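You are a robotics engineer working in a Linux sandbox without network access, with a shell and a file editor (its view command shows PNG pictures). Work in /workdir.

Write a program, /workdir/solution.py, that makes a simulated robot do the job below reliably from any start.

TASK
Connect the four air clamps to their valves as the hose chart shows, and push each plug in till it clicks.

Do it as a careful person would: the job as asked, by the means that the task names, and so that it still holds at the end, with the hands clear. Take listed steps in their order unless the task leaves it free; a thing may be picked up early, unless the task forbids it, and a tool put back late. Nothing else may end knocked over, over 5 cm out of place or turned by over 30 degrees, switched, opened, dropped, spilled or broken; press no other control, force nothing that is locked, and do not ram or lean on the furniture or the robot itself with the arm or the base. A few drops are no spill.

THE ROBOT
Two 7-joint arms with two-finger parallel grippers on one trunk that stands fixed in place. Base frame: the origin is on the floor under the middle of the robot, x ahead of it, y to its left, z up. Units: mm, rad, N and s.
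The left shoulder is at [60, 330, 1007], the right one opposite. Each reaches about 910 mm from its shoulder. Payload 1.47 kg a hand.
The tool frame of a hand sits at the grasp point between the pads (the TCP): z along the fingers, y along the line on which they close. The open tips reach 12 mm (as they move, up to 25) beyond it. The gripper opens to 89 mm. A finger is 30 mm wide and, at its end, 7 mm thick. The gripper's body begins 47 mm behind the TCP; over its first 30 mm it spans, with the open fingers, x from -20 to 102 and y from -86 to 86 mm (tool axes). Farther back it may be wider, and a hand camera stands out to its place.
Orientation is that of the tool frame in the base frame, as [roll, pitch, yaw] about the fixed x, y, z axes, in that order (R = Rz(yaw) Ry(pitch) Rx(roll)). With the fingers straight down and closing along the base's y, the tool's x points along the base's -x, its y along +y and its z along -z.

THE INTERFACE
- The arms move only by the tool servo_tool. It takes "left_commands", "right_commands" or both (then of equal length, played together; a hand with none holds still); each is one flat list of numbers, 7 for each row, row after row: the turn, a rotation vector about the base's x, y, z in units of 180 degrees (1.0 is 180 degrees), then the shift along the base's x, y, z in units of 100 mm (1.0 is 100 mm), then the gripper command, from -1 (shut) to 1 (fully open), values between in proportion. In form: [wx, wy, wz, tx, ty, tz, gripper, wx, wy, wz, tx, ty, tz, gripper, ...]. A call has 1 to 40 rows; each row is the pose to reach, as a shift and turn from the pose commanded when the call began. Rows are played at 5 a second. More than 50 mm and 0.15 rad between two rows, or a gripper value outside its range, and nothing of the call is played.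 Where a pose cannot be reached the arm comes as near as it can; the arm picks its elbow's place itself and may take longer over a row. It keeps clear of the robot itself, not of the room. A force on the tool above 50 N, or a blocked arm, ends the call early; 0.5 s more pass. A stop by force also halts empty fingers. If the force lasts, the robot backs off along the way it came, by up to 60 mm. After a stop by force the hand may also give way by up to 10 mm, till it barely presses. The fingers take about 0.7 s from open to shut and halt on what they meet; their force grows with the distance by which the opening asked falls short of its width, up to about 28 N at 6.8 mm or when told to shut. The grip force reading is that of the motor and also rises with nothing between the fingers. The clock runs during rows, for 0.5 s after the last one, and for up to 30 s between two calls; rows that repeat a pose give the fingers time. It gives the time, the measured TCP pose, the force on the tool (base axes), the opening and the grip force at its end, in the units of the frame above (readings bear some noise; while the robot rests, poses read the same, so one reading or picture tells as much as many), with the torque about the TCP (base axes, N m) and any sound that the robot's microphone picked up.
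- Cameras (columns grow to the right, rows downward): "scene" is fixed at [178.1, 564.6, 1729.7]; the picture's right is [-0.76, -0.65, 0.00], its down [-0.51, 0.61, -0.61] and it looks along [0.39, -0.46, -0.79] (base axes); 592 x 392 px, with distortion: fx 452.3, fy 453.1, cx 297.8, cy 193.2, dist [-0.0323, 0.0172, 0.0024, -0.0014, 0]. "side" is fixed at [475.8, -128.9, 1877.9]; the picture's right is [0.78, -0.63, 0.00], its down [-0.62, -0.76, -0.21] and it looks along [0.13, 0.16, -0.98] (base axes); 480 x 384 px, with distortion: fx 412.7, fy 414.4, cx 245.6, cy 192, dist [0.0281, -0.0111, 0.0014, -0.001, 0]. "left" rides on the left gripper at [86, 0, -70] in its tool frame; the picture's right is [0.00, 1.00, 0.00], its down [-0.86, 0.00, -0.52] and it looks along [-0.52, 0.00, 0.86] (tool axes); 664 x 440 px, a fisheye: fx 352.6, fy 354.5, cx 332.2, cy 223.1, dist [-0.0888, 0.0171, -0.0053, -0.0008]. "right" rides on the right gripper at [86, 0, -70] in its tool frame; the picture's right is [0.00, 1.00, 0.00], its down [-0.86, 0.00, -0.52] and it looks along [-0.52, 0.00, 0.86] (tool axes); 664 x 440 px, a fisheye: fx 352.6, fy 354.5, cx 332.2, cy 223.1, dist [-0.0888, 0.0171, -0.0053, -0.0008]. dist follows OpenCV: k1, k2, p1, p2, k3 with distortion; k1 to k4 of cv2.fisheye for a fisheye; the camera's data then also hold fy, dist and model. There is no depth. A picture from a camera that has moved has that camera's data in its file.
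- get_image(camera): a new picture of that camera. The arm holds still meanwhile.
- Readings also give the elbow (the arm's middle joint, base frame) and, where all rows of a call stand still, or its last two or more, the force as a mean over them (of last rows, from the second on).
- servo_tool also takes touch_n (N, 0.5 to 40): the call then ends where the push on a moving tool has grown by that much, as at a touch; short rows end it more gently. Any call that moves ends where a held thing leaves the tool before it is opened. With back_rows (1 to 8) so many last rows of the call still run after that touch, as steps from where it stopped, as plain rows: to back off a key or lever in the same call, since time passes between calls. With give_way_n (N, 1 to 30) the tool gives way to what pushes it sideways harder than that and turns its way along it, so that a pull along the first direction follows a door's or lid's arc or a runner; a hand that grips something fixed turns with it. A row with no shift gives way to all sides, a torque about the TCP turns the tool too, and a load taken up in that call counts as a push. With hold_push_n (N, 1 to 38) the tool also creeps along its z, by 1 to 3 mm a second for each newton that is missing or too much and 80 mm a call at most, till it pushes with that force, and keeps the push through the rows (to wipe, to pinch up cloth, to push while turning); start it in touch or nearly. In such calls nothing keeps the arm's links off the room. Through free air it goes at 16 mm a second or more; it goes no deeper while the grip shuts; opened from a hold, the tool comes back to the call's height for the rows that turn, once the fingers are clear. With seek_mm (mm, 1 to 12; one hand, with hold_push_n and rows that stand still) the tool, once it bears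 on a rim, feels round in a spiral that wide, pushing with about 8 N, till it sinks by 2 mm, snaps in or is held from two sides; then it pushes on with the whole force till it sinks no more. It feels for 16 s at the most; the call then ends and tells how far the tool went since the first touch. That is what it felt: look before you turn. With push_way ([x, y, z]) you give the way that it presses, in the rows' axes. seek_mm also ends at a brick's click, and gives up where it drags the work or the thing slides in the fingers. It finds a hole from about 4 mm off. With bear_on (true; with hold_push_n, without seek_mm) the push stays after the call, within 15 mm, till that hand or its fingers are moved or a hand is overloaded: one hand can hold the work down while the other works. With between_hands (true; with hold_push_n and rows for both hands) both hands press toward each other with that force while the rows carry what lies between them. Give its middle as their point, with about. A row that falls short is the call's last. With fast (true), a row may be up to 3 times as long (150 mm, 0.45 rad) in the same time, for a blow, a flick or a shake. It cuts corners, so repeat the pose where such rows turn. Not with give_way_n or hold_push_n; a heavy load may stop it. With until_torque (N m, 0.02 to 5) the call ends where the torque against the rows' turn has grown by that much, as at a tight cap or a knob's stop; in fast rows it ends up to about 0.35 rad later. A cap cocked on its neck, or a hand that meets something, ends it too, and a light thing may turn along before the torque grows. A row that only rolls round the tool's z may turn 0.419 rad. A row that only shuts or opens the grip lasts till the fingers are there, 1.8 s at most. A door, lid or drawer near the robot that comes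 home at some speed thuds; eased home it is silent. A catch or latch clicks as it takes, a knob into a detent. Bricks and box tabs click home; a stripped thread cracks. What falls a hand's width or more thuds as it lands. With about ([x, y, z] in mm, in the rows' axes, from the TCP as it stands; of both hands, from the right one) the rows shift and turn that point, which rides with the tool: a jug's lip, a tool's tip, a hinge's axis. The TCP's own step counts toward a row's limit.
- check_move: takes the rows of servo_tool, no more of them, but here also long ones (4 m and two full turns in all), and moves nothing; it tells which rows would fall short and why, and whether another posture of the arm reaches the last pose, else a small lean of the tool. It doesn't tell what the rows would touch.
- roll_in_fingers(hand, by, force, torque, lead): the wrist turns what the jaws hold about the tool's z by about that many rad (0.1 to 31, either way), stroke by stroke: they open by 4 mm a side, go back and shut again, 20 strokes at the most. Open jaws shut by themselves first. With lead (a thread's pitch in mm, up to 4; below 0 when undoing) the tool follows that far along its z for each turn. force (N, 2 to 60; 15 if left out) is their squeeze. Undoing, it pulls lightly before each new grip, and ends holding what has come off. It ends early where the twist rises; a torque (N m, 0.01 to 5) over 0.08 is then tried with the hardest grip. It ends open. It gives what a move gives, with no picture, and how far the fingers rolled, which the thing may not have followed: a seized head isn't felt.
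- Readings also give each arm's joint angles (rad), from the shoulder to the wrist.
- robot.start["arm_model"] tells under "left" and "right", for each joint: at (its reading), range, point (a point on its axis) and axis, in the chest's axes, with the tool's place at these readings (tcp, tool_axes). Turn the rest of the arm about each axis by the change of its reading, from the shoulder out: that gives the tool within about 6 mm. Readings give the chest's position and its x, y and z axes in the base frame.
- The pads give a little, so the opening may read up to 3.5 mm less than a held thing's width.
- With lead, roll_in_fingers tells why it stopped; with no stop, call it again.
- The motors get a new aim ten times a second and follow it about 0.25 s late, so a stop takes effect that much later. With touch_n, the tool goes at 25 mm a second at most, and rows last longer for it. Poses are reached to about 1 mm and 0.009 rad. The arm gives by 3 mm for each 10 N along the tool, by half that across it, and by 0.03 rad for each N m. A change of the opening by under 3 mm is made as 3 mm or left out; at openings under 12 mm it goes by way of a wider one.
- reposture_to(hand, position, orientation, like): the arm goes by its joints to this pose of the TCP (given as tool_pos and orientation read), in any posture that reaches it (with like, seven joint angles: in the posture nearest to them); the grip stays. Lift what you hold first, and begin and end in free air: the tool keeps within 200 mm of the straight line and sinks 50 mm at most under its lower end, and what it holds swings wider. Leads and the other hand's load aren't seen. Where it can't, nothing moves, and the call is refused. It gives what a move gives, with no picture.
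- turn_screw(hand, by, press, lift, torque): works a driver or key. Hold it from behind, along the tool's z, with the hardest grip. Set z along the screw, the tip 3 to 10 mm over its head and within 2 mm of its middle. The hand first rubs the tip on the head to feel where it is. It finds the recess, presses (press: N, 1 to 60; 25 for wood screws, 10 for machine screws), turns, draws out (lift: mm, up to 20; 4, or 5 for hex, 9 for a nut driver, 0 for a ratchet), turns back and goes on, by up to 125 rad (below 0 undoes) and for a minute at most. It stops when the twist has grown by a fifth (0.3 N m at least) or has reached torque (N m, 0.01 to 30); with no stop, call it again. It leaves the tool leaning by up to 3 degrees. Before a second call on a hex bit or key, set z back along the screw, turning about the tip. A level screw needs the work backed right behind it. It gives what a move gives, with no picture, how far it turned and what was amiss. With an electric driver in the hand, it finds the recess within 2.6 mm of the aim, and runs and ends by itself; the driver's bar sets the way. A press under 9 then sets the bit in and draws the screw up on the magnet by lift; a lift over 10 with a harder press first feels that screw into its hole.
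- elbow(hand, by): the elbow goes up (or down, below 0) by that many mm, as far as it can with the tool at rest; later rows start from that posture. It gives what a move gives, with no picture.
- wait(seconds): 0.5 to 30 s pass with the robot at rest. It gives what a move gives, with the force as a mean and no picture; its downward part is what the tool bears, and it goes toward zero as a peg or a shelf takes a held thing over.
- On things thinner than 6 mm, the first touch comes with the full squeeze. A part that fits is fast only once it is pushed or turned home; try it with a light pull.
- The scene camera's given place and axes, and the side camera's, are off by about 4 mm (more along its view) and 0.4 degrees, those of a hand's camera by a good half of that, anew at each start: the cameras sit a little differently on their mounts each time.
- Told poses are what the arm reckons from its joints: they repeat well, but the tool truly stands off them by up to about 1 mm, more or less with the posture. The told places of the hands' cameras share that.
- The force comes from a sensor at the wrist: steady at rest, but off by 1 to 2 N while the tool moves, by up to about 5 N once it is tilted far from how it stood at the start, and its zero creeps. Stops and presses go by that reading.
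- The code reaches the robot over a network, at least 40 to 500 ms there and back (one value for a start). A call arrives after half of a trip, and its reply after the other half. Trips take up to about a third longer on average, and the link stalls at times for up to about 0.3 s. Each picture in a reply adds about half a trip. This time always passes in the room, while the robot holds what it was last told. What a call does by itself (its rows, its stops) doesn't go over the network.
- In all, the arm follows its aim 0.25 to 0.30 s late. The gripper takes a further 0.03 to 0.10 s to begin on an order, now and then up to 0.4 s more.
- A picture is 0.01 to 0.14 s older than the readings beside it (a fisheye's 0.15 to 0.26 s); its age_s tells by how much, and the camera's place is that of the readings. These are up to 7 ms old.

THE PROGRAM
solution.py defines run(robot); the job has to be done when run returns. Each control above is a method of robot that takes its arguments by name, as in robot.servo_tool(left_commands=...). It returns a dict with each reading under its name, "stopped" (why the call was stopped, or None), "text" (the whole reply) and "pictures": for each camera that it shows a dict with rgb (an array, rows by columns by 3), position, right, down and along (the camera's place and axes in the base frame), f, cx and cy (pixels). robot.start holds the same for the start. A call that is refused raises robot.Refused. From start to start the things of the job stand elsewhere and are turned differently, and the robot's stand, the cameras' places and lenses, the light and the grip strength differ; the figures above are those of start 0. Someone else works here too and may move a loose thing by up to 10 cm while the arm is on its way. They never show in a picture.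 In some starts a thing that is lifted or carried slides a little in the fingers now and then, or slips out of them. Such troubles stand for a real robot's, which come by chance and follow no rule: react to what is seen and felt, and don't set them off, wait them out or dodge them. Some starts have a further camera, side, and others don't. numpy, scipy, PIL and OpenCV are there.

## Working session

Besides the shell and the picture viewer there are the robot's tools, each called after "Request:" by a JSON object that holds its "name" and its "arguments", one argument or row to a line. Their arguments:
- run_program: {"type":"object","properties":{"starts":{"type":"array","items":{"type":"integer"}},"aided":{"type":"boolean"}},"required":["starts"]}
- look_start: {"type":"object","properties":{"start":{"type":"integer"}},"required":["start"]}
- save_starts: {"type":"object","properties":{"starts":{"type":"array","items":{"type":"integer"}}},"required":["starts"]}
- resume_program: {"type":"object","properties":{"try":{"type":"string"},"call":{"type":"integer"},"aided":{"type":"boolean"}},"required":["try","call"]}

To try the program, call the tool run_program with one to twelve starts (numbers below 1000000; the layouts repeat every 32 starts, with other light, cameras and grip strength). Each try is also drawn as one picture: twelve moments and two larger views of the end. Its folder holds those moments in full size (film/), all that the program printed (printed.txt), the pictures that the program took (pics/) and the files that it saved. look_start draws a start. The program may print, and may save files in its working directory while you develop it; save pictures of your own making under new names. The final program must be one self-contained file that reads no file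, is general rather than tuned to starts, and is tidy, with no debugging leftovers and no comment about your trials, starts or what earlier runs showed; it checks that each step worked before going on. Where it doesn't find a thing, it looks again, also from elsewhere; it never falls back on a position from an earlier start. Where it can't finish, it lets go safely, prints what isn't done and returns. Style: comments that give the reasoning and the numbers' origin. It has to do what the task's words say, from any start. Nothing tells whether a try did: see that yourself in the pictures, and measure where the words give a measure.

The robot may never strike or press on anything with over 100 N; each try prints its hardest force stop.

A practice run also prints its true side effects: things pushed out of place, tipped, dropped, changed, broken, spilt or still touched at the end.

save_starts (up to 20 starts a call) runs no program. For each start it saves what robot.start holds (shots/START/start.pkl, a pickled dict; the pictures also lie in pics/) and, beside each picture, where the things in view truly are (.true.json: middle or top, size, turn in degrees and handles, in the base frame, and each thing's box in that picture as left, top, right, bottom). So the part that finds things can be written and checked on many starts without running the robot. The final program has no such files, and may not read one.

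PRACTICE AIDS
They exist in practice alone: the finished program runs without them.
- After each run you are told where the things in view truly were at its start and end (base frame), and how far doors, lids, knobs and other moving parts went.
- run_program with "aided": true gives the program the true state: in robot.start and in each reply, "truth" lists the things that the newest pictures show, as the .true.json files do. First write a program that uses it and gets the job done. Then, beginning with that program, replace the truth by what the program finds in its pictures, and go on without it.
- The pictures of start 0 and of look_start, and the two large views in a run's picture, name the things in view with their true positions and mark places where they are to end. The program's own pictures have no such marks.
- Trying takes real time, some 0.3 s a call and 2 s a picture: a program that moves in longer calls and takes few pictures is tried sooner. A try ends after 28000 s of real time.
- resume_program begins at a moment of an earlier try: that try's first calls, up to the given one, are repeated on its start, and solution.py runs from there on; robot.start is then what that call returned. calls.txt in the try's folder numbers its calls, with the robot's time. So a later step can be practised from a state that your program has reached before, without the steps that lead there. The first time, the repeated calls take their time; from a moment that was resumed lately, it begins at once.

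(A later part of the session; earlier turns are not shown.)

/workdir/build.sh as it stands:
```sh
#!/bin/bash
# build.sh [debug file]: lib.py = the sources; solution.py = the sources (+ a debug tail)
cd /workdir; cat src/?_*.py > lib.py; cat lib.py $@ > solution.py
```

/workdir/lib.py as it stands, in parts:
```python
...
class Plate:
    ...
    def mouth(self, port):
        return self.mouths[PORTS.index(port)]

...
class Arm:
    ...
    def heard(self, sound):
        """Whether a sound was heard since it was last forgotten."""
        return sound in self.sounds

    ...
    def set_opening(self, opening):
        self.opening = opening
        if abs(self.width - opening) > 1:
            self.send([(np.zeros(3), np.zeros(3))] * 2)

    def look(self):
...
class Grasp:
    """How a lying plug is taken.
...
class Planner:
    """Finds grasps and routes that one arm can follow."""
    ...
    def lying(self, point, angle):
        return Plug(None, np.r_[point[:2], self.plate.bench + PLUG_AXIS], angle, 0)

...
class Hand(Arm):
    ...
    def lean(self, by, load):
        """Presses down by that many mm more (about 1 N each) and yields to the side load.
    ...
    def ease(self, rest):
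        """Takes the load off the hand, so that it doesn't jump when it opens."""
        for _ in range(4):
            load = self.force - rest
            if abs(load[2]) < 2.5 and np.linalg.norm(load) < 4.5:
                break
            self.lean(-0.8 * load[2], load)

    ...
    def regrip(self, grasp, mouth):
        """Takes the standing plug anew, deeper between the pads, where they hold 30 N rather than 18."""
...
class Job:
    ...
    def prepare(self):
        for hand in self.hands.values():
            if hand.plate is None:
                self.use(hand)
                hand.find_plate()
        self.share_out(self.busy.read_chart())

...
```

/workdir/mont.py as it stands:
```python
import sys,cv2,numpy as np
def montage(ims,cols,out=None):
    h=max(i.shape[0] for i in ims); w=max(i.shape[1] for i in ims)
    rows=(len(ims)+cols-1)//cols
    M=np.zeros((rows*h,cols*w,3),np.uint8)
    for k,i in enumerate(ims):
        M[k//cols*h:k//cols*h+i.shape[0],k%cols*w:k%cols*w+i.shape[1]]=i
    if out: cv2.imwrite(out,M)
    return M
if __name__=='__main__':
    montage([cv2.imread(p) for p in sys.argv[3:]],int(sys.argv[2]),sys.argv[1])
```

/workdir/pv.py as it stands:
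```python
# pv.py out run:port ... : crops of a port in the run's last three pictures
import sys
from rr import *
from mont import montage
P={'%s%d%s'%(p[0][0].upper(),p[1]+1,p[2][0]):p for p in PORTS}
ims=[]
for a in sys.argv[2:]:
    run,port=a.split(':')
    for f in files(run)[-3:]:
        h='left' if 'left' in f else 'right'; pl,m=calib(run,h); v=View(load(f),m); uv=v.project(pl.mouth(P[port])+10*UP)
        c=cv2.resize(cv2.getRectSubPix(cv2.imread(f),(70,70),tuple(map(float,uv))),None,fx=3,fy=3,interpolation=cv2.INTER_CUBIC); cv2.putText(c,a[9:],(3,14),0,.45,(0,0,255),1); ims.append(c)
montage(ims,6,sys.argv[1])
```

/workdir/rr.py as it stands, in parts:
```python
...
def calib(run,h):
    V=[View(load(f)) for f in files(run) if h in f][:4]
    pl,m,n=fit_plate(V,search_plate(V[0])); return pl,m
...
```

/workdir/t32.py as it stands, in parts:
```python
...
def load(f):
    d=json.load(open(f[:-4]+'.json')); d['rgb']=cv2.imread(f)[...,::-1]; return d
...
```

Request:
{"name": "run_program", "arguments": {
  "starts": [134,1007,1014,1020,1011,1001,166,171,152,143,144,155]
}}

```text
start 134: the program ran to its end; ended at 2048 s after 1453 calls; force stops 1, the hardest at 50 N; side effects: none; picture: runs/036_start134/film.png
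truly, at the start (base frame, mm): blue hose middle [580.0, 416.0, 743.0]; blue hose plug middle [607.0, 312.0, 746.0], turned 94.0 degrees; blue hose plug middle [569.0, 309.0, 746.0], turned 94.0 degrees; yellow hose middle [614.0, -338.0, 744.0]; yellow hose plug middle [598.0, -235.0, 746.0], turned -166.0 degrees; yellow hose plug middle [562.0, -242.0, 746.0], turned 175.0 degrees; blue hose middle [674.0, -369.0, 745.0]; blue hose plug middle [688.0, -261.0, 746.0], turned -46.0 degrees; blue hose plug middle [666.0, -268.0, 746.0], turned -88.0 degrees; yellow hose middle [698.0, 351.0, 743.0]; yellow hose plug middle [694.0, 244.0, 746.0], turned 77.0 degrees; yellow hose plug middle [657.0, 253.0, 746.0], turned 77.0 degrees; blue hose middle [865.0, 275.0, 743.0]; blue hose plug middle [849.0, 169.0, 746.0], turned 141.0 degrees; blue hose plug middle [814.0, 181.0, 746.0], turned 145.0 degrees; yellow hose middle [713.0, -356.0, 744.0]
truly, at the end (base frame, mm): blue hose middle [701.0, 96.0, 814.0]; blue hose plug middle [625.0, 168.0, 806.0], turned -150.0 degrees; blue hose plug middle [712.0, 8.0, 806.0], turned 126.0 degrees; yellow hose middle [709.0, -43.0, 811.0]; yellow hose plug middle [625.0, -108.0, 806.0], turned -23.0 degrees; yellow hose plug middle [712.0, 52.0, 806.0], turned 25.0 degrees; blue hose middle [636.0, 19.0, 815.0]; blue hose plug middle [712.0, 88.0, 806.0], turned 45.0 degrees; blue hose plug middle [624.0, -72.0, 807.0], turned 138.0 degrees; yellow hose middle [691.0, 52.0, 824.0]; yellow hose plug middle [624.0, 132.0, 806.0], turned -180.0 degrees; yellow hose plug middle [712.0, -28.0, 806.0], turned 124.0 degrees; blue hose middle [691.0, 166.0, 841.0]; blue hose plug middle [712.0, 168.0, 808.0], turned -153.0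 degrees; blue hose plug middle [625.0, 88.0, 806.0], turned -48.0 degrees; yellow hose middle [714.0, -45.0, 866.0]
trying again: a hose's second plug is not in sight
trying again: a hose's second plug is not in sight
trying again: the plug did not go in
trying again: a hose's second plug is not in sight
end t=2048 real=2983 calls=1453

start 1007: the program ran to its end; ended at 1906 s after 1345 calls; force stops 0; side effects: none; picture: runs/036_start1007/film.png
truly, at the start (base frame, mm): blue hose middle [577.0, 333.0, 743.0]; blue hose plug middle [564.0, 226.0, 746.0], turned 73.0 degrees; blue hose plug middle [528.0, 237.0, 746.0], turned 73.0 degrees; yellow hose middle [609.0, -375.0, 743.0]; yellow hose plug middle [598.0, -275.0, 746.0], turned 24.0 degrees; yellow hose plug middle [564.0, -272.0, 746.0], turned 35.0 degrees; blue hose middle [657.0, -367.0, 743.0]; blue hose plug middle [690.0, -260.0, 746.0], turned 125.0 degrees; blue hose plug middle [653.0, -265.0, 746.0], turned -164.0 degrees; yellow hose middle [695.0, 330.0, 743.0]; yellow hose plug middle [690.0, 223.0, 746.0], turned 77.0 degrees; yellow hose plug middle [652.0, 232.0, 746.0], turned 77.0 degrees; blue hose middle [830.0, 220.0, 743.0]; blue hose plug middle [823.0, 113.0, 746.0], turned 61.0 degrees; blue hose plug middle [786.0, 122.0, 746.0], turned 63.0 degrees; yellow hose middle [807.0, -273.0, 746.0]
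truly, at the end (base frame, mm): blue hose middle [683.0, 45.0, 824.0]; blue hose plug middle [624.0, 118.0, 806.0], turned -165.0 degrees; blue hose plug middle [712.0, -42.0, 806.0], turned 132.0 degrees; yellow hose middle [713.0, -127.0, 870.0]; yellow hose plug middle [625.0, -78.0, 806.0], turned -137.0 degrees; yellow hose plug middle [712.0, -158.0, 806.0], turned 160.0 degrees; blue hose middle [707.0, -57.0, 816.0]; blue hose plug middle [624.0, -122.0, 807.0], turned 21.0 degrees; blue hose plug middle [712.0, 38.0, 806.0], turned 45.0 degrees; yellow hose middle [685.0, 0.0, 810.0]; yellow hose plug middle [625.0, 82.0, 806.0], turned -170.0 degrees; yellow hose plug middle [712.0, -78.0, 806.0], turned 139.0 degrees; blue hose middle [714.0, 65.0, 872.0]; blue hose plug middle [712.0, 118.0, 806.0], turned -161.0 degrees; blue hose plug middle [625.0, 38.0, 806.0], turned 130.0 degrees; yellow hose middle [693.0, -103.0, 816.0]
end t=1906 real=2565 calls=1345

start 1014: the program ran to its end; ended at 1975 s after 1210 calls; force stops 0; side effects: none; picture: runs/036_start1014/film.png
truly, at the start (base frame, mm): blue hose middle [613.0, 332.0, 743.0]; blue hose plug middle [633.0, 226.0, 746.0], turned 90.0 degrees; blue hose plug middle [595.0, 226.0, 746.0], turned 90.0 degrees; yellow hose middle [516.0, -345.0, 743.0]; yellow hose plug middle [584.0, -262.0, 746.0], turned 60.0 degrees; yellow hose plug middle [551.0, -243.0, 746.0], turned 60.0 degrees; blue hose middle [655.0, -393.0, 743.0]; blue hose plug middle [698.0, -295.0, 746.0], turned 76.0 degrees; blue hose plug middle [661.0, -286.0, 746.0], turned 76.0 degrees; yellow hose middle [677.0, 319.0, 743.0]; yellow hose plug middle [706.0, 216.0, 746.0], turned 95.0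 degrees; yellow hose plug middle [669.0, 212.0, 746.0], turned 95.0 degrees; blue hose middle [764.0, 317.0, 743.0]; blue hose plug middle [777.0, 210.0, 746.0], turned 87.0 degrees; blue hose plug middle [739.0, 212.0, 746.0], turned 87.0 degrees; yellow hose middle [754.0, -342.0, 743.0]
truly, at the end (base frame, mm): blue hose middle [683.0, 36.0, 817.0]; blue hose plug middle [624.0, 118.0, 806.0], turned -172.0 degrees; blue hose plug middle [712.0, -42.0, 806.0], turned 129.0 degrees; yellow hose middle [689.0, -106.0, 895.0]; yellow hose plug middle [712.0, -158.0, 806.0], turned -13.0 degrees; yellow hose plug middle [625.0, -78.0, 806.0], turned 46.0 degrees; blue hose middle [706.0, -56.0, 814.0]; blue hose plug middle [625.0, -122.0, 806.0], turned -8.0 degrees; blue hose plug middle [712.0, 38.0, 806.0], turned 37.0 degrees; yellow hose middle [684.0, 0.0, 810.0]; yellow hose plug middle [624.0, 82.0, 806.0], turned -173.0 degrees; yellow hose plug middle [712.0, -79.0, 806.0], turned 135.0 degrees; blue hose middle [703.0, 41.0, 856.0]; blue hose plug middle [712.0, 118.0, 806.0], turned -162.0 degrees; blue hose plug middle [625.0, 38.0, 806.0], turned 123.0 degrees; yellow hose middle [697.0, -86.0, 814.0]
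trying again: the plug did not go in
end t=1975 real=2680 calls=1210

start 1020: the program ran to its end; ended at 1604 s after 1016 calls; force stops 0; side effects: none; picture: runs/036_start1020/film.png
truly, at the start (base frame, mm): blue hose middle [579.0, 340.0, 743.0]; blue hose plug middle [568.0, 237.0, 746.0], turned 91.0 degrees; blue hose plug middle [535.0, 240.0, 746.0], turned 66.0 degrees; yellow hose middle [557.0, -390.0, 743.0]; yellow hose plug middle [567.0, -284.0, 746.0], turned 94.0 degrees; yellow hose plug middle [529.0, -287.0, 746.0], turned 95.0 degrees; blue hose middle [658.0, -353.0, 743.0]; blue hose plug middle [667.0, -247.0, 746.0], turned 95.0 degrees; blue hose plug middle [630.0, -250.0, 746.0], turned 95.0 degrees; yellow hose middle [666.0, 326.0, 743.0]; yellow hose plug middle [681.0, 218.0, 746.0], turned 64.0 degrees; yellow hose plug middle [643.0, 223.0, 746.0], turned 94.0 degrees; blue hose middle [775.0, 338.0, 743.0]; blue hose plug middle [775.0, 231.0, 746.0], turned 80.0 degrees; blue hose plug middle [738.0, 238.0, 746.0], turned 79.0 degrees; yellow hose middle [854.0, -267.0, 744.0]
truly, at the end (base frame, mm): blue hose middle [700.0, 46.0, 821.0]; blue hose plug middle [624.0, 118.0, 806.0], turned -172.0 degrees; blue hose plug middle [712.0, -42.0, 806.0], turned 125.0 degrees; yellow hose middle [698.0, -86.0, 815.0]; yellow hose plug middle [624.0, -158.0, 806.0], turned -6.0 degrees; yellow hose plug middle [711.0, 2.0, 807.0], turned 52.0 degrees; blue hose middle [706.0, -56.0, 817.0]; blue hose plug middle [625.0, -122.0, 806.0], turned -5.0 degrees; blue hose plug middle [712.0, 38.0, 806.0], turned 83.0 degrees; yellow hose middle [684.0, 0.0, 808.0]; yellow hose plug middle [624.0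, 82.0, 807.0], turned -175.0 degrees; yellow hose plug middle [712.0, -78.0, 806.0], turned 123.0 degrees; blue hose middle [699.0, 39.0, 853.0]; blue hose plug middle [712.0, 118.0, 806.0], turned -167.0 degrees; blue hose plug middle [625.0, 38.0, 806.0], turned 122.0 degrees; yellow hose middle [712.0, -122.0, 810.0]
end t=1604 real=1978 calls=1016

start 1011: the program ran to its end; ended at 1463 s after 1050 calls; force stops 0; side effects: none; picture: runs/036_start1011/film.png
truly, at the start (base frame, mm): blue hose middle [558.0, 295.0, 743.0]; blue hose plug middle [586.0, 191.0, 746.0], turned 95.0 degrees; blue hose plug middle [548.0, 188.0, 746.0], turned 94.0 degrees; yellow hose middle [549.0, -361.0, 743.0]; yellow hose plug middle [579.0, -258.0, 746.0], turned 83.0 degrees; yellow hose plug middle [541.0, -254.0, 746.0], turned 84.0 degrees; blue hose middle [740.0, -229.0, 745.0]; blue hose plug middle [814.0, -155.0, 746.0], turned 131.0 degrees; blue hose plug middle [776.0, -156.0, 746.0], turned 173.0 degrees; yellow hose middle [813.0, 241.0, 743.0]; yellow hose plug middle [815.0, 132.0, 746.0], turned 74.0 degrees; yellow hose plug middle [778.0, 141.0, 746.0], turned 69.0 degrees; blue hose middle [704.0, 310.0, 743.0]; blue hose plug middle [717.0, 204.0, 746.0], turned 87.0 degrees; blue hose plug middle [679.0, 206.0, 746.0], turned 86.0 degrees; yellow hose middle [733.0, -407.0, 743.0]
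truly, at the end (base frame, mm): blue hose middle [710.0, 50.0, 850.0]; blue hose plug middle [712.0, 118.0, 806.0], turned -164.0 degrees; blue hose plug middle [624.0, 37.0, 807.0], turned 124.0 degrees; yellow hose middle [689.0, -88.0, 817.0]; yellow hose plug middle [624.0, -158.0, 806.0], turned -4.0 degrees; yellow hose plug middle [712.0, 2.0, 806.0], turned 51.0 degrees; blue hose middle [652.0, -35.0, 808.0]; blue hose plug middle [624.0, -122.0, 807.0], turned -12.0 degrees; blue hose plug middle [712.0, 38.0, 806.0], turned -35.0 degrees; yellow hose middle [707.0, 15.0, 814.0]; yellow hose plug middle [624.0, 82.0, 806.0], turned -175.0 degrees; yellow hose plug middle [712.0, -78.0, 806.0], turned 137.0 degrees; blue hose middle [698.0, 45.0, 824.0]; blue hose plug middle [625.0, 118.0, 806.0], turned -168.0 degrees; blue hose plug middle [712.0, -42.0, 806.0], turned 138.0 degrees; yellow hose middle [712.0, -115.0, 872.0]
end t=1463 real=2130 calls=1050

start 1001: the program ran to its end; ended at 1585 s after 1015 calls; force stops 0; side effects: none; picture: runs/036_start1001/film.png
truly, at the start (base frame, mm): blue hose middle [624.0, 305.0, 743.0]; blue hose plug middle [623.0, 198.0, 746.0], turned 110.0 degrees; blue hose plug middle [586.0, 205.0, 746.0], turned 79.0 degrees; yellow hose middle [566.0, -338.0, 743.0]; yellow hose plug middle [625.0, -249.0, 746.0], turned 66.0 degrees; yellow hose plug middle [591.0, -233.0, 746.0], turned 66.0 degrees; blue hose middle [681.0, -363.0, 743.0]; blue hose plug middle [700.0, -258.0, 746.0], turned 98.0 degrees; blue hose plug middle [662.0, -258.0, 746.0], turned 75.0 degrees; yellow hose middle [663.0, 366.0, 744.0]; yellow hose plug middle [673.0, 260.0, 746.0], turned -121.0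 degrees; yellow hose plug middle [644.0, 266.0, 746.0], turned -107.0 degrees; blue hose middle [737.0, 301.0, 743.0]; blue hose plug middle [769.0, 198.0, 746.0], turned 109.0 degrees; blue hose plug middle [731.0, 194.0, 746.0], turned 63.0 degrees; yellow hose middle [814.0, -280.0, 743.0]
truly, at the end (base frame, mm): blue hose middle [699.0, 44.0, 812.0]; blue hose plug middle [625.0, 118.0, 806.0], turned -164.0 degrees; blue hose plug middle [712.0, -42.0, 806.0], turned 130.0 degrees; yellow hose middle [695.0, -88.0, 815.0]; yellow hose plug middle [624.0, -159.0, 807.0], turned -7.0 degrees; yellow hose plug middle [712.0, 2.0, 806.0], turned 51.0 degrees; blue hose middle [703.0, -59.0, 819.0]; blue hose plug middle [624.0, -122.0, 807.0], turned -7.0 degrees; blue hose plug middle [712.0, 38.0, 806.0], turned 46.0 degrees; yellow hose middle [703.0, 26.0, 817.0]; yellow hose plug middle [625.0, 82.0, 806.0], turned 32.0 degrees; yellow hose plug middle [712.0, -78.0, 806.0], turned 93.0 degrees; blue hose middle [694.0, 40.0, 841.0]; blue hose plug middle [712.0, 118.0, 806.0], turned -157.0 degrees; blue hose plug middle [625.0, 38.0, 806.0], turned 125.0 degrees; yellow hose middle [641.0, -147.0, 842.0]
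end t=1585 real=1940 calls=1015

start 166: the program ran to its end; ended at 1174 s after 856 calls; force stops 0; side effects: none; picture: runs/036_start166/film.png
truly, at the start (base frame, mm): blue hose middle [580.0, 416.0, 743.0]; blue hose plug middle [607.0, 312.0, 746.0], turned 94.0 degrees; blue hose plug middle [569.0, 309.0, 746.0], turned 94.0 degrees; yellow hose middle [614.0, -338.0, 744.0]; yellow hose plug middle [598.0, -235.0, 746.0], turned -166.0 degrees; yellow hose plug middle [562.0, -242.0, 746.0], turned 175.0 degrees; blue hose middle [674.0, -369.0, 745.0]; blue hose plug middle [688.0, -261.0, 746.0], turned -46.0 degrees; blue hose plug middle [666.0, -268.0, 746.0], turned -88.0 degrees; yellow hose middle [698.0, 351.0, 743.0]; yellow hose plug middle [694.0, 244.0, 746.0], turned 77.0 degrees; yellow hose plug middle [657.0, 252.0, 746.0], turned 77.0 degrees; blue hose middle [865.0, 275.0, 743.0]; blue hose plug middle [850.0, 169.0, 746.0], turned 141.0 degrees; blue hose plug middle [814.0, 180.0, 746.0], turned 145.0 degrees; yellow hose middle [713.0, -357.0, 744.0]
truly, at the end (base frame, mm): blue hose middle [698.0, 95.0, 813.0]; blue hose plug middle [625.0, 168.0, 806.0], turned -173.0 degrees; blue hose plug middle [711.0, 8.0, 806.0], turned 153.0 degrees; yellow hose middle [703.0, -45.0, 821.0]; yellow hose plug middle [625.0, -108.0, 806.0], turned -49.0 degrees; yellow hose plug middle [712.0, 52.0, 806.0], turned 16.0 degrees; blue hose middle [702.0, -13.0, 818.0]; blue hose plug middle [712.0, 88.0, 806.0], turned -153.0 degrees; blue hose plug middle [625.0, -72.0, 806.0], turned 165.0 degrees; yellow hose middle [706.0, 66.0, 819.0]; yellow hose plug middle [624.0, 132.0, 806.0], turned -158.0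 degrees; yellow hose plug middle [712.0, -28.0, 806.0], turned 133.0 degrees; blue hose middle [691.0, 159.0, 838.0]; blue hose plug middle [712.0, 167.0, 806.0], turned -171.0 degrees; blue hose plug middle [624.0, 88.0, 806.0], turned -54.0 degrees; yellow hose middle [713.0, -357.0, 744.0]
trying again: no hose was found within reach and with room to lay it out
trying again: no hose was found within reach and with room to lay it out
trying again: no hose was found within reach and with room to lay it out
trying again: no hose was found within reach and with room to lay it out
trying again: no hose was found within reach and with room to lay it out
trying again: no hose was found within reach and with room to lay it out
trying again: no hose was found within reach and with room to lay it out
trying again: no hose was found within reach and with room to lay it out
trying again: no hose was found within reach and with room to lay it out
trying again: no hose was found within reach and with room to lay it out
trying again: no hose was found within reach and with room to lay it out
trying again: no hose was found within reach and with room to lay it out
trying again: no hose was found within reach and with room to lay it out
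trying again: no hose was found within reach and with room to lay it out
trying again: no hose was found within reach and with room to lay it out
trying again: no hose was found within reach and with room to lay it out
trying again: no hose was found within reach and with room to lay it out
trying again: no hose was found within reach and with room to lay it out
trying again: no hose was found within reach and with room to lay it out
trying again: no hose was found within reach and with room to lay it out
trying again: no hose was found within reach and with room to lay it out
trying again: no hose was found within reach and with room to lay it out
trying again: no hose was found within reach and with room to lay it out
not done, no plug in: clamp 2 yellow, clamp 3 blue, clamp 3 yellow, valve 1 yellow, valve 4 blue, valve 4 yellow
end t=1174 real=1484 calls=856

start 171: the program ran to its end; ended at 1826 s after 1193 calls; force stops 0; side effects: none; picture: runs/036_start171/film.png
truly, at the start (base frame, mm): blue hose middle [642.0, 199.0, 743.0]; blue hose plug middle [621.0, 94.0, 746.0], turned 69.0 degrees; blue hose plug middle [586.0, 108.0, 746.0], turned 68.0 degrees; yellow hose middle [608.0, -489.0, 744.0]; yellow hose plug middle [626.0, -387.0, 746.0], turned -56.0 degrees; yellow hose plug middle [589.0, -379.0, 746.0], turned 50.0 degrees; blue hose middle [660.0, -509.0, 745.0]; blue hose plug middle [701.0, -406.0, 746.0], turned 141.0 degrees; blue hose plug middle [662.0, -406.0, 746.0], turned -9.0 degrees; yellow hose middle [777.0, 88.0, 743.0]; yellow hose plug middle [822.0, -4.0, 746.0], turned 110.0 degrees; yellow hose plug middle [785.0, -15.0, 746.0], turned 32.0 degrees; blue hose middle [769.0, 279.0, 743.0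]; blue hose plug middle [761.0, 172.0, 746.0], turned 91.0 degrees; blue hose plug middle [724.0, 181.0, 746.0], turned 75.0 degrees; yellow hose middle [747.0, -438.0, 744.0]
truly, at the end (base frame, mm): blue hose middle [691.0, -54.0, 811.0]; blue hose plug middle [624.0, 18.0, 806.0], turned -171.0 degrees; blue hose plug middle [712.0, -142.0, 806.0], turned 124.0 degrees; yellow hose middle [697.0, -187.0, 813.0]; yellow hose plug middle [624.0, -258.0, 807.0], turned -34.0 degrees; yellow hose plug middle [712.0, -98.0, 806.0], turned 27.0 degrees; blue hose middle [693.0, -162.0, 889.0]; blue hose plug middle [712.0, -222.0, 806.0], turned -13.0 degrees; blue hose plug middle [625.0, -142.0, 806.0], turned 76.0 degrees; yellow hose middle [689.0, -99.0, 817.0]; yellow hose plug middle [625.0, -18.0, 806.0], turned -176.0 degrees; yellow hose plug middle [712.0, -178.0, 806.0], turned 155.0 degrees; blue hose middle [693.0, -41.0, 891.0]; blue hose plug middle [712.0, 18.0, 806.0], turned -163.0 degrees; blue hose plug middle [625.0, -62.0, 806.0], turned 98.0 degrees; yellow hose middle [708.0, -187.0, 848.0]
trying again: the fingers shut to 12.8 mm, which is not one hose
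end t=1826 real=2499 calls=1193

start 152: the program ran to its end; ended at 1429 s after 1067 calls; force stops 0; side effects: none; picture: runs/036_start152/film.png
truly, at the start (base frame, mm): blue hose middle [558.0, 364.0, 743.0]; blue hose plug middle [592.0, 262.0, 746.0], turned 98.0 degrees; blue hose plug middle [554.0, 257.0, 746.0], turned 98.0 degrees; yellow hose middle [625.0, -300.0, 744.0]; yellow hose plug middle [611.0, -195.0, 746.0], turned -167.0 degrees; yellow hose plug middle [579.0, -203.0, 746.0], turned -180.0 degrees; blue hose middle [683.0, -343.0, 744.0]; blue hose plug middle [696.0, -230.0, 746.0], turned 88.0 degrees; blue hose plug middle [668.0, -248.0, 746.0], turned -97.0 degrees; yellow hose middle [653.0, 349.0, 743.0]; yellow hose plug middle [680.0, 245.0, 746.0], turned 94.0 degrees; yellow hose plug middle [642.0, 243.0, 746.0], turned 94.0 degrees; blue hose middle [741.0, 363.0, 743.0]; blue hose plug middle [772.0, 260.0, 746.0], turned 97.0 degrees; blue hose plug middle [734.0, 256.0, 746.0], turned 96.0 degrees; yellow hose middle [742.0, -351.0, 743.0]
truly, at the end (base frame, mm): blue hose middle [703.0, 91.0, 811.0]; blue hose plug middle [625.0, 167.0, 806.0], turned -172.0 degrees; blue hose plug middle [712.0, 8.0, 806.0], turned 128.0 degrees; yellow hose middle [693.0, -38.0, 810.0]; yellow hose plug middle [624.0, -108.0, 806.0], turned -21.0 degrees; yellow hose plug middle [712.0, 52.0, 806.0], turned 64.0 degrees; blue hose middle [707.0, -10.0, 809.0]; blue hose plug middle [625.0, -72.0, 806.0], turned 146.0 degrees; blue hose plug middle [712.0, 88.0, 806.0], turned 28.0 degrees; yellow hose middle [710.0, 49.0, 837.0]; yellow hose plug middle [625.0, 131.0, 806.0], turned -174.0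 degrees; yellow hose plug middle [712.0, -28.0, 806.0], turned 133.0 degrees; blue hose middle [712.0, 98.0, 841.0]; blue hose plug middle [712.0, 168.0, 806.0], turned -164.0 degrees; blue hose plug middle [625.0, 88.0, 806.0], turned 128.0 degrees; yellow hose middle [700.0, -41.0, 882.0]
end t=1429 real=2093 calls=1067

start 143: the program ran to its end; ended at 1541 s after 1090 calls; force stops 1, the hardest at 50 N; side effects: none; picture: runs/036_start143/film.png
truly, at the start (base frame, mm): blue hose middle [577.0, 333.0, 743.0]; blue hose plug middle [564.0, 226.0, 746.0], turned 73.0 degrees; blue hose plug middle [528.0, 237.0, 746.0], turned 73.0 degrees; yellow hose middle [609.0, -375.0, 743.0]; yellow hose plug middle [598.0, -275.0, 746.0], turned 24.0 degrees; yellow hose plug middle [564.0, -272.0, 746.0], turned 35.0 degrees; blue hose middle [657.0, -367.0, 743.0]; blue hose plug middle [690.0, -260.0, 746.0], turned 125.0 degrees; blue hose plug middle [653.0, -265.0, 746.0], turned -164.0 degrees; yellow hose middle [695.0, 330.0, 743.0]; yellow hose plug middle [690.0, 223.0, 746.0], turned 77.0 degrees; yellow hose plug middle [652.0, 232.0, 746.0], turned 77.0 degrees; blue hose middle [830.0, 220.0, 743.0]; blue hose plug middle [823.0, 113.0, 746.0], turned 61.0 degrees; blue hose plug middle [786.0, 122.0, 746.0], turned 63.0 degrees; yellow hose middle [807.0, -273.0, 746.0]
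truly, at the end (base frame, mm): blue hose middle [685.0, 38.0, 813.0]; blue hose plug middle [624.0, 118.0, 806.0], turned -172.0 degrees; blue hose plug middle [712.0, -42.0, 806.0], turned 126.0 degrees; yellow hose middle [696.0, -89.0, 818.0]; yellow hose plug middle [712.0, 2.0, 806.0], turned -128.0 degrees; yellow hose plug middle [624.0, -158.0, 807.0], turned 166.0 degrees; blue hose middle [708.0, -56.0, 815.0]; blue hose plug middle [625.0, -122.0, 806.0], turned 25.0 degrees; blue hose plug middle [712.0, 38.0, 806.0], turned 27.0 degrees; yellow hose middle [689.0, 3.0, 819.0]; yellow hose plug middle [624.0, 82.0, 806.0], turned -173.0 degrees; yellow hose plug middle [712.0, -78.0, 806.0], turned 151.0 degrees; blue hose middle [698.0, 39.0, 850.0]; blue hose plug middle [712.0, 118.0, 806.0], turned -152.0 degrees; blue hose plug middle [625.0, 38.0, 806.0], turned 95.0 degrees; yellow hose middle [715.0, -79.0, 840.0]
end t=1541 real=1984 calls=1090

start 144: the program ran to its end; ended at 1694 s after 1132 calls; force stops 0; side effects: none; picture: runs/036_start144/film.png
truly, at the start (base frame, mm): blue hose middle [551.0, 325.0, 743.0]; blue hose plug middle [579.0, 221.0, 746.0], turned 95.0 degrees; blue hose plug middle [542.0, 218.0, 746.0], turned 95.0 degrees; yellow hose middle [554.0, -375.0, 743.0]; yellow hose plug middle [562.0, -268.0, 746.0], turned 96.0 degrees; yellow hose plug middle [524.0, -273.0, 746.0], turned 96.0 degrees; blue hose middle [657.0, -372.0, 743.0]; blue hose plug middle [702.0, -275.0, 746.0], turned 75.0 degrees; blue hose plug middle [665.0, -266.0, 746.0], turned 75.0 degrees; yellow hose middle [664.0, 305.0, 743.0]; yellow hose plug middle [664.0, 198.0, 746.0], turned 79.0 degrees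; yellow hose plug middle [627.0, 205.0, 746.0], turned 79.0 degrees; blue hose middle [814.0, 202.0, 743.0]; blue hose plug middle [814.0, 93.0, 746.0], turned 86.0 degrees; blue hose plug middle [781.0, 112.0, 746.0], turned 39.0 degrees; yellow hose middle [791.0, -225.0, 743.0]
truly, at the end (base frame, mm): blue hose middle [692.0, 45.0, 812.0]; blue hose plug middle [624.0, 118.0, 806.0], turned -147.0 degrees; blue hose plug middle [711.0, -42.0, 807.0], turned 122.0 degrees; yellow hose middle [692.0, -87.0, 812.0]; yellow hose plug middle [624.0, -159.0, 807.0], turned -6.0 degrees; yellow hose plug middle [712.0, 2.0, 806.0], turned 35.0 degrees; blue hose middle [702.0, -59.0, 817.0]; blue hose plug middle [624.0, -123.0, 807.0], turned -13.0 degrees; blue hose plug middle [712.0, 38.0, 807.0], turned 27.0 degrees; yellow hose middle [672.0, 2.0, 808.0]; yellow hose plug middle [624.0, 81.0, 807.0], turned -147.0 degrees; yellow hose plug middle [712.0, -78.0, 806.0], turned 155.0 degrees; blue hose middle [642.0, 115.0, 849.0]; blue hose plug middle [712.0, 118.0, 806.0], turned 39.0 degrees; blue hose plug middle [625.0, 38.0, 806.0], turned 154.0 degrees; yellow hose middle [708.0, -86.0, 835.0]
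trying again: the plug did not go in
end t=1694 real=2286 calls=1132

start 155: the program ran to its end; ended at 1590 s after 1081 calls; force stops 0; side effects: none; picture: runs/036_start155/film.png
truly, at the start (base frame, mm): blue hose middle [581.0, 346.0, 743.0]; blue hose plug middle [598.0, 240.0, 746.0], turned 89.0 degrees; blue hose plug middle [560.0, 241.0, 746.0], turned 88.0 degrees; yellow hose middle [603.0, -368.0, 743.0]; yellow hose plug middle [617.0, -261.0, 746.0], turned 92.0 degrees; yellow hose plug middle [580.0, -263.0, 746.0], turned 92.0 degrees; blue hose middle [843.0, -227.0, 743.0]; blue hose plug middle [836.0, -120.0, 746.0], turned 111.0 degrees; blue hose plug middle [799.0, -129.0, 746.0], turned 91.0 degrees; yellow hose middle [680.0, 319.0, 743.0]; yellow hose plug middle [690.0, 213.0, 746.0], turned 84.0 degrees; yellow hose plug middle [652.0, 216.0, 746.0], turned 85.0 degrees; blue hose middle [761.0, 374.0, 743.0]; blue hose plug middle [779.0, 268.0, 746.0], turned 89.0 degrees; blue hose plug middle [741.0, 269.0, 746.0], turned 89.0 degrees; yellow hose middle [731.0, -356.0, 743.0]
truly, at the end (base frame, mm): blue hose middle [683.0, 41.0, 824.0]; blue hose plug middle [624.0, 118.0, 806.0], turned -173.0 degrees; blue hose plug middle [711.0, -42.0, 806.0], turned 130.0 degrees; yellow hose middle [672.0, -79.0, 812.0]; yellow hose plug middle [624.0, -158.0, 807.0], turned -7.0 degrees; yellow hose plug middle [713.0, 2.0, 806.0], turned 25.0 degrees; blue hose middle [659.0, -47.0, 811.0]; blue hose plug middle [711.0, 38.0, 807.0], turned 173.0 degrees; blue hose plug middle [624.0, -122.0, 807.0], turned 26.0 degrees; yellow hose middle [678.0, -2.0, 809.0]; yellow hose plug middle [624.0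, 82.0, 807.0], turned -175.0 degrees; yellow hose plug middle [712.0, -78.0, 806.0], turned 132.0 degrees; blue hose middle [695.0, 56.0, 889.0]; blue hose plug middle [712.0, 118.0, 806.0], turned -166.0 degrees; blue hose plug middle [625.0, 38.0, 806.0], turned 102.0 degrees; yellow hose middle [711.0, -117.0, 810.0]
end t=1590 real=2261 calls=1081
```

```bash
cd /workdir; python3 lg.py 036_start166 | cut -c1-150 | head -18; grep -B12 -m1 "no hose" runs/036_start166/log.txt | grep -v servo | cut -c1-200; python3 lg.py 036_start134 | grep V1b | cut -c1-150;  n=$(grep -n "errand V1b" runs/036_start134/log.txt | tail -1 | cut -d: -f1); tail -n +$n runs/036_start134/log.txt | sed -n '1,/bring/p' | sed -E 's/ q \[[^]]*\]//' | cut -c1-130 | tail -32
```

```text
  60 #47 B r u131 t0 >C4y/35f160 rg y(601,-246,110|0.74) 
 125 #97 F r >V2y/40f167 y(612,-279,-130|0.77) 
 189 #141 B r >C4b/35f167 rg rg b(628,-357,44|0.60) 
 270 #206 F r >V2b/35 rg rg rg b(624,-265,-117|0.87) 
 386 #293 B l >C1y/35 y(696,254,-103|0.87) 
 446 #334 F l >V3y/35 rg y(684,325,103|0.75) 
 533 #395 B l >C1b/35 rg b(607,323,-88|0.87) 
 603 #450 F l >V3b/35 rg b(637,357,118|0.78) 
 687 #509 B l u132 b(852,179,-107|0.93) V1b@98- TOW
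 718 #526 B l u149 t13 >V1b/35f200 b(644,270,-122|0.81) 
 775 #569 F l u124 >C2b/40s-10 rg b(636,298,117|0.77) 
 849 #623 B l u193 y(694,290,110|0.64) V1y@93- TOW
 881 #640 B l u90 y(765,212,61|0.64) V1y@93- c0.77 u179 y(757,122,-99|0.77) V1y@93- !ose was found within reach and with ro
 894 #649 B l u126 y(767,211,67|0.70) V1y@93- !ose was found within reach and with ro
 907 #659 B l u179 y(764,213,59|0.63) V1y@93- c1.00 y(757,122,-99|0.82) V1y@93- !ose was found within reach and with ro
 920 #669 B l u90 y(764,212,62|0.67) V1y@93- c0.81 u179 y(757,122,-99|0.73) V1y@93- !ose was found within reach and with ro
 933 #678 B l u129 y(767,211,67|0.68) V1y@93- !ose was found within reach and with ro
 881.0 #640 plugs (y(757,122,-99|0.77) y(765,212,61|0.64))
 881.0 #640 < hoses = ((y(757,122,-99|0.77) y(765,212,61|0.64)))
 881.0 #640 clutter 0.00 u 90
 881.0 #640 < bring l . y(765,212,61|0.64) (EV1y@93 EV1y@98 EV1y@103) = False
 881.0 #640 < staging_spots  = (s(709,290,-60|0.00) s(769,310,-60|0.00) s(789,270,-30|0.00) s(729,330,-60|0.00))
 881.0 #640 < staging_spots  = (s(729,290,-120|0.00) s(689,290,-120|0.00) s(729,330,-120|0.00) s(649,290,-120|0.00))
 881.0 #640 < staging_spots  = (s(649,270,-150|0.00) s(649,310,-150|0.00) s(609,270,-150|0.00) s(609,310,-150|0.00))
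 881.0 #640 clutter 0.77 u 179
 881.0 #640 < bring l . y(757,122,-99|0.77) (EV1y@93 EV1y@98 EV1y@103) = False
 881.0 #640 < staging_spots  = (s(669,290,-90|0.00) s(709,290,-60|0.00) s(769,310,-60|0.00) s(629,290,-90|0.00))
 881.0 #640 < staging_spots  = (s(729,290,-120|0.00) s(689,290,-120|0.00) s(649,290,-120|0.00) s(729,330,-120|0.00))
 881.0 #640 < staging_spots  = (s(649,270,-150|0.00) s(609,270,-150|0.00) s(649,310,-150|0.00) s(609,310,-150|0.00))
 881.0 #640 ! begin no hose was found within reach and with room to lay it out
1240 #907 B l u132 b(852,178,-106|0.89) V1b@98- TOW
1273 #924 B l u151 t17 >V1b/40f215 b(641,271,-125|0.76) 
1288.4 #935 errand V1b front 215 slant 40 skew 0
1297.1 #936     servo 40 [695.6 155.3 861.5] F [ 0.   1.1 -0.2] w 12.7   
1297.9 #937     servo 1 [696.3 157.  845.6] F [ 0.   1.1 -0.4] w 12.7   
1299.0 #939 < sight = -1.9/-23.2
1305.3 #940     servo 27 [696.  155.8 824. ] F [0.  1.1 0. ] w 12.7   
1306.3 #941     servo 1 [696.2 156.8 826.3] F [ 0.   1.2 -0.3] w 12.7   
1307.6 #942     servo 3 [695.7 156.7 825. ] F [ 0.   1.2 -0.1] w 12.7   
1308.5 #943     servo 1 [695.9 156.7 823.2] F [0.2 1.1 0.4] w 12.7   
1309.3 #944     servo 1 [695.8 156.4 821.7] F [0.  0.9 1.3] w 12.7   
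1310.2 #945     servo 1 [695.8 156.4 820.6] F [-1.1  1.4  3.9] w 12.7   
1311.3 #946     servo 2 [695.9 156.3 819.8] F [-0.1  1.1  5.5] w 12.7   
1312.3 #947     servo 2 [696.  156.4 818.8] F [-0.2  1.4  9. ] w 12.7   
1313.4 #948     servo 2 [696.  156.2 817.9] F [-0.9  1.7 11. ] w 12.7   
1313.4 #948 < seat  = [ 0.   1.2 -0.1]
1313.4 #948 way [ 0.2 -0.2 -2.7]
1314.5 #949     servo 2 [696.  156.3 817.2] F [ 0.5  1.3 14.8] w 12.7   
1315.5 #950     servo 2 [696.1 156.3 816.7] F [ 0.5  1.5 18.1] w 12.7   
1316.6 #951     servo 2 [696.1 156.2 816.3] F [ 0.9  1.4 20.6] w 12.7   
1317.7 #952     servo 2 [696.2 156.  813.5] F [ 0.6  1.5 20.6] w 12.7  snap 
1318.7 #953     servo 2 [696.1 156.1 813.4] F [ 1.   1.  22.4] w 12.7   
1321.0 #954     servo 8 [696.1 156.2 813.5] F [ 4.2 -0.2  2.1] w 12.7   
1321.8 #955     servo 1 [696.1 156.2 813.5] F [ 3.3 -0.1  0. ] w 12.7   
1321.8 #955 < press_home  = True
1323.1 #956     servo 2 [695.4 156.7 814.2] F [0.5 0.5 1.1] w 21.6   
1325.0 #957     servo 6 [654.4 127.9 903.8] F [0.1 0.9 0.1] w 21.6   
1325.0 #957 < bring l . b(641,271,-125|0.76) (EV1b@113 EV1b@108 EV1b@118) = True
```

```bash
cd /workdir && python3 - <<'E'
import cv2,numpy as np
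ims=[cv2.imread(f'runs/036_start166/m_{c:04d}.jpg')[60:520,150:700] for c in (623,640)]
cv2.imwrite('v/a.png',np.hstack(ims))
E
python3 pv.py v/b.png 036_start134:V1b 036_start134:V1y
```

```text
(no output)
```

View /workdir/v/a.png

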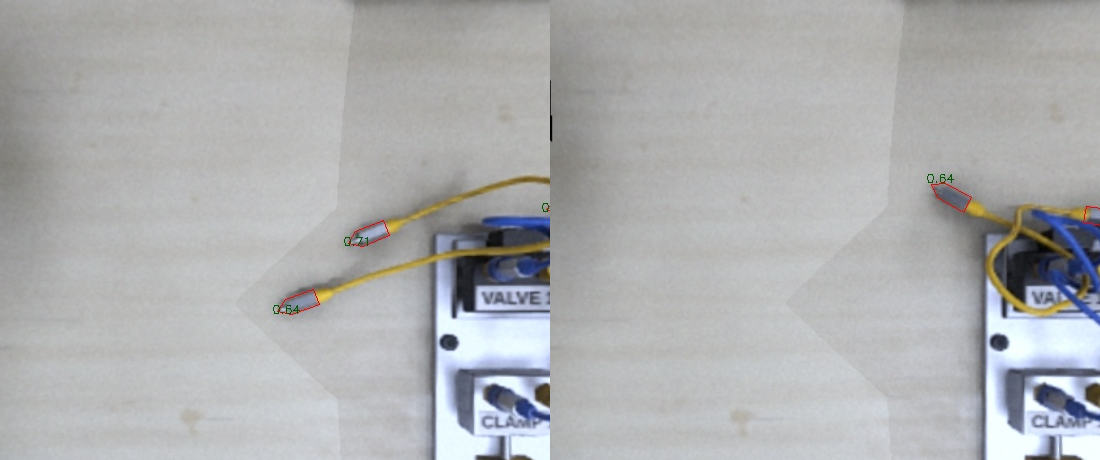

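```bash
cd /workdir && cat mkres.py; cat res.py; sed -n '950,958p' runs/036_start134/calls.txt | cut -c1-200; python3 -c "
import json;d=json.load(open('shots/1001/pics/000_scene.true.json'));d=d['things'] if isinstance(d,dict) else d
for t in d[:3]: print(t)
print(sorted(set(t['name'] for t in d)))"
```

```text
# mkres.py RUN CALL NSTEPS : writes res.py, a tail that takes up a run's state at a call
import sys,re,pickle
from rr import *
run,call,n=sys.argv[1],int(sys.argv[2]),int(sys.argv[3])
cal={h:calib(run,h) for h in ('left','right')}
V=[View(load(f),cal['right'][1]) for f in files(run) if 'right' in f]; ch=find_chart(V[4],cal['right'][0])
filled=set(); last=None; P={'%s%d%s'%(p[0][0].upper(),p[1]+1,p[2][0]):p for p in PORTS}
for l in open(f'runs/{run}/log.txt'):
    m=re.match(r' *[\d.]+ #(\d+) (.*)',l)
    if not m or int(m[1])>call: continue
    r=m[2]
    if r.startswith('errand'): last=P[r.split()[1]]
    if 'press_home' in r and r.endswith('True'): filled.add(last)
    if r.startswith('> unplug'): filled.discard(P[re.findall(r'[CV]\d[by]',r)[-1]] if re.findall(r'[CV]\d[by]',r) else last)
st=pickle.load(open('shots/%d/start.pkl'%(int(run.split('start')[1])%32),'rb'))
keep={k:st[k] for k in ('arm_model','chest axes','chest position')}
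keep=json.loads(json.dumps(keep,default=lambda a:a.tolist()))
open('res.py','w').write(f'''

def _prep(j):
    for n, (pose, m) in {({h:(np.r_[p.centre,azimuth(p.axes[:,0])].tolist(),m.tolist()) for h,(p,m) in cal.items()})}.items():
        h = j.hands[n]; h.plate = j.room.plate = Plate(pose); h.mount = np.array(m); j.room.bench = h.plate.bench
        for c in COLOURS: j.spare[h, c] = []
    j.room.chart = Chart([0] * 5); j.room.chart.centre = np.array({ch.centre.tolist()}); j.room.chart.axes = np.array({ch.axes.tolist()})
    j.room.filled = {filled or 'set()'}; j.share_out([1, 3, 0, 2])
    j.busy = min(j.hands.values(), key=lambda h: -h.pos[0])
Job.prepare = _prep
_st = Job.step; _N = [0]
def _step(j):
    _N[0] += 1
    if _N[0] > {n}: raise KeyError('enough')
    _st(j)
Job.step = _step
_r2 = _run
def _run(robot):
    robot.start = dict({keep}, **robot.start)
    try: _r2(robot)
    except KeyError as e:
        if e.args[0] != 'enough': raise
''')
print(len(filled))


def _prep(j):
    for n, (pose, m) in {'left': ([667.2671436165781, -120.30689552772245, 794.6974638837663, -0.0017535737192539294], [-0.002902310891694419, 0.0011669161058870921, 0.00256136486638499, 0.005643704344487207, -0.21242183734053596, -0.39468367021456324]), 'right': ([668.4359873410849, -119.94988546909394, 793.9194364019341, 0.0002452248489281622], [-0.001417245129382122, 0.002416903040413142, -0.0036420708338248983, -0.23786565303665025, -0.7733437945651648, 1.0970144501086754])}.items():
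        h = j.hands[n]; h.plate = j.room.plate = Plate(pose); h.mount = np.array(m); j.room.bench = h.plate.bench
        for c in COLOURS: j.spare[h, c] = []
    j.room.chart = Chart([0] * 5); j.room.chart.centre = np.array([977.9162343048171, -74.46903865607071, 874.2928935362016]); j.room.chart.axes = np.array([[0.1350066794925291, -0.5165403315093104, 0.845552649109831], [-0.9908446883807781, -0.0703807527040431, 0.11521003930392006], [0.0, -0.853365475967398, -0.5213131155332043]])
    j.room.filled = {('clamp', 3, 'blue'), ('clamp', 3, 'yellow'), ('clamp', 0, 'blue'), ('valve', 1, 'blue'), ('valve', 2, 'blue'), ('clamp', 0, 'yellow'), ('valve', 1, 'yellow'), ('valve', 2, 'yellow'), ('clamp', 2, 'blue'), ('valve', 3, 'blue')}; j.share_out([1, 3, 0, 2])
    j.tows = 1; j.busy = min(j.hands.values(), key=lambda h: -h.pos[0])
Job.prepare = _prep
_st = Job.step; _N = [0]
def _step(j):
    _N[0] += 1
    if _N[0] > 4: raise KeyError('enough')
    _st(j)
Job.step = _step
_r2 = _run
def _run(robot):
    robot.start = dict({'arm_model': {'left': {'at': [-1.30586, -0.34435, 0.64944, 1.95704, 0.2063, 1.46503, 2.43473], 'range': [[-3.05433, 3.05433], [-2.02458, 2.05949], [-3.05433, 3.05433], [-0.05236, 3.15905], [-3.05433, 3.05433], [-1.65806, 3.10669], [-3.05433, 3.05433]], 'point': [[60.0, 330.0, 0.0], [60.0, 330.0, 0.0], [34.1, 234.5, 275.8], [75.1, 264.2, 289.9], [350.3, 478.7, 329.2], [350.3, 478.7, 329.2], [408.0, 528.1, 232.2]], 'axis': [[0.0, 0.0, -1.0], [-0.9651, 0.2618, 0.0], [0.0884, 0.3258, -0.9413], [-0.6196, 0.7579, 0.2041], [-0.7557, -0.6463, 0.1056], [-0.6499, 0.76, 0.0005], [0.0003, -0.0003, 1.0]], 'slides': [False, False, False, False, False, False, False], 'tcp': [408.0, 528.2, 82.4], 'tool_axes': [[-1.0, -0.0006, 0.0003], [-0.0006, 1.0, 0.0003], [-0.0003, 0.0003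, -1.0]]}, 'right': {'at': [-1.13848, -0.70232, 0.84823, 2.20383, 0.50929, 1.46451, 2.65691], 'range': [[-3.05433, 3.05433], [-2.02458, 2.05949], [-3.05433, 3.05433], [-0.05236, 3.15905], [-3.05433, 3.05433], [-1.65806, 3.10669], [-3.05433, 3.05433]], 'point': [[60.0, -330.0, 0.0], [60.0, -330.0, 0.0], [-19.3, -158.1, 223.7], [27.6, -165.7, 246.1], [352.9, -294.4, 276.6], [352.9, -294.4, 276.6], [420.0, -329.7, 179.5]], 'axis': [[0.0, 0.0, 1.0], [0.908, 0.4189, 0.0], [-0.2706, 0.5865, 0.7634], [0.3606, 0.797, -0.4845], [0.8797, -0.4633, -0.1073], [0.466, 0.8848, 0.0003], [-0.001, 0.0009, -1.0]], 'slides': [False, False, False, False, False, False, False], 'tcp': [419.9, -329.6, 29.7], 'tool_axes': [[-1.0, 0.0001, 0.001], [0.0001, 1.0, 0.0009], [-0.001, 0.0009, -1.0]]}}, 'chest axes': [[1.0, -0.0004, 0.0], [0.0004, 1.0, 0.0], [0.0, 0.0, 1.0]], 'chest position': [0.0, -0.0, 1007.0]}, **robot.start)
    try: _r2(robot)
    except KeyError as e:
        if e.args[0] != 'enough': raise
950 1315.5 s servo_tool
951 1316.6 s servo_tool
952 1317.7 s servo_tool
953 1318.7 s servo_tool
954 1321.0 s servo_tool
955 1321.8 s servo_tool
956 1323.1 s servo_tool
957 1325.0 s servo_tool
958 1326.1 s servo_tool
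{'name': 'blue hose', 'centre': [624.0, 305.0, 743.0], 'corners': [[627.0, 218.0, 746.0], [652.0, 373.0, 742.0], [621.0, 381.0, 742.0], [589.0, 225.0, 746.0]], 'top_z': 746.0, 'box': [226, 290, 290, 359]}
{'name': 'blue hose plug', 'centre': [623.0, 198.0, 746.0], 'size': [11.0, 13.0, 44.0], 'yaw': 110.0, 'tilt': 90, 'foot_top_z': [740.0, 751.0], 'box': [274, 276, 287, 291]}
{'name': 'blue hose plug', 'centre': [586.0, 205.0, 746.0], 'size': [11.0, 13.0, 44.0], 'yaw': 79.0, 'tilt': 90, 'foot_top_z': [740.0, 751.0], 'box': [288, 284, 302, 300]}
['blue hose', 'blue hose plug', 'yellow hose', 'yellow hose plug']
```

View /workdir/v/b.png

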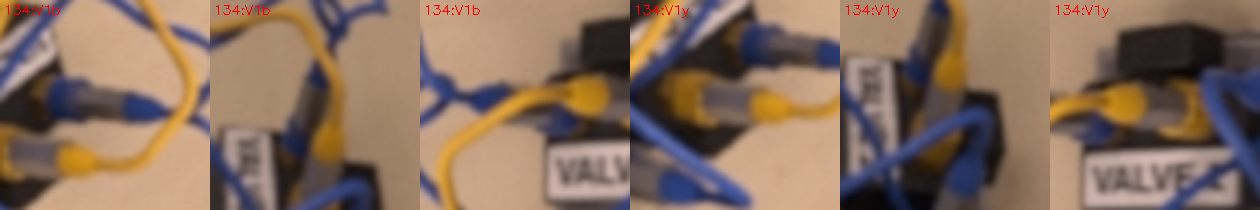

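```bash
cd /workdir && sed -i 's/    V=\[View(load(f)) for f in files(run) if h in f\]\[:4\]/    P=[load(f) for f in [f for f in files(run) if h in f][:4]]; V=[View(p,gains=white_balance(P[0])) for p in P]/' rr.py && python3 mkres.py 036_start134 953 1 && cat > exp4.py <<'E'

def _work(j):
    j.prepare(); h = j.hands['left']; h.opening = 0; h.gains = 1
    port = ('valve', 0, 'blue'); m = h.plate.mouth(port); rest = np.array([0, 1.2, -0.1])
    def tz(tag):
        h.look(); T = _S['truth']; T = T['things'] if isinstance(T, dict) else T
        print(tag, h.pos, h.force - rest, h.width, [(t['centre'], t['tilt'], t['yaw'], t['foot_top_z']) for t in T if 'plug' in t['name'] and np.hypot(*(t['centre'] - m)[:2]) < 6], h.sounds)
    tz('held')
    h.ease(rest); tz('eased')
    g = Grasp(Planner(h, j.room).lying(m, 0), h.plate.bench, np.radians(40))
    rest = h.regrip(g, m); tz('regripped')
    for _ in range(14):
        if (h.force - rest)[2] > 32: break
        h.lean(3, h.force - rest)
    tz('pushed'); h.ease(rest); tz('eased')
    for _ in range(10):
        h.lean(-2, h.force - rest); tz('pull')
        if h.heard('pop'): break
    for _ in range(14):
        if (h.force - rest)[2] > 26: break
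        h.lean(3, h.force - rest); tz('push')
    h.ease(rest); h.set_opening(22); tz('open')
Job.work = _work
E
./build.sh debug_tail.py res.py exp4.py
```

```text
8
```

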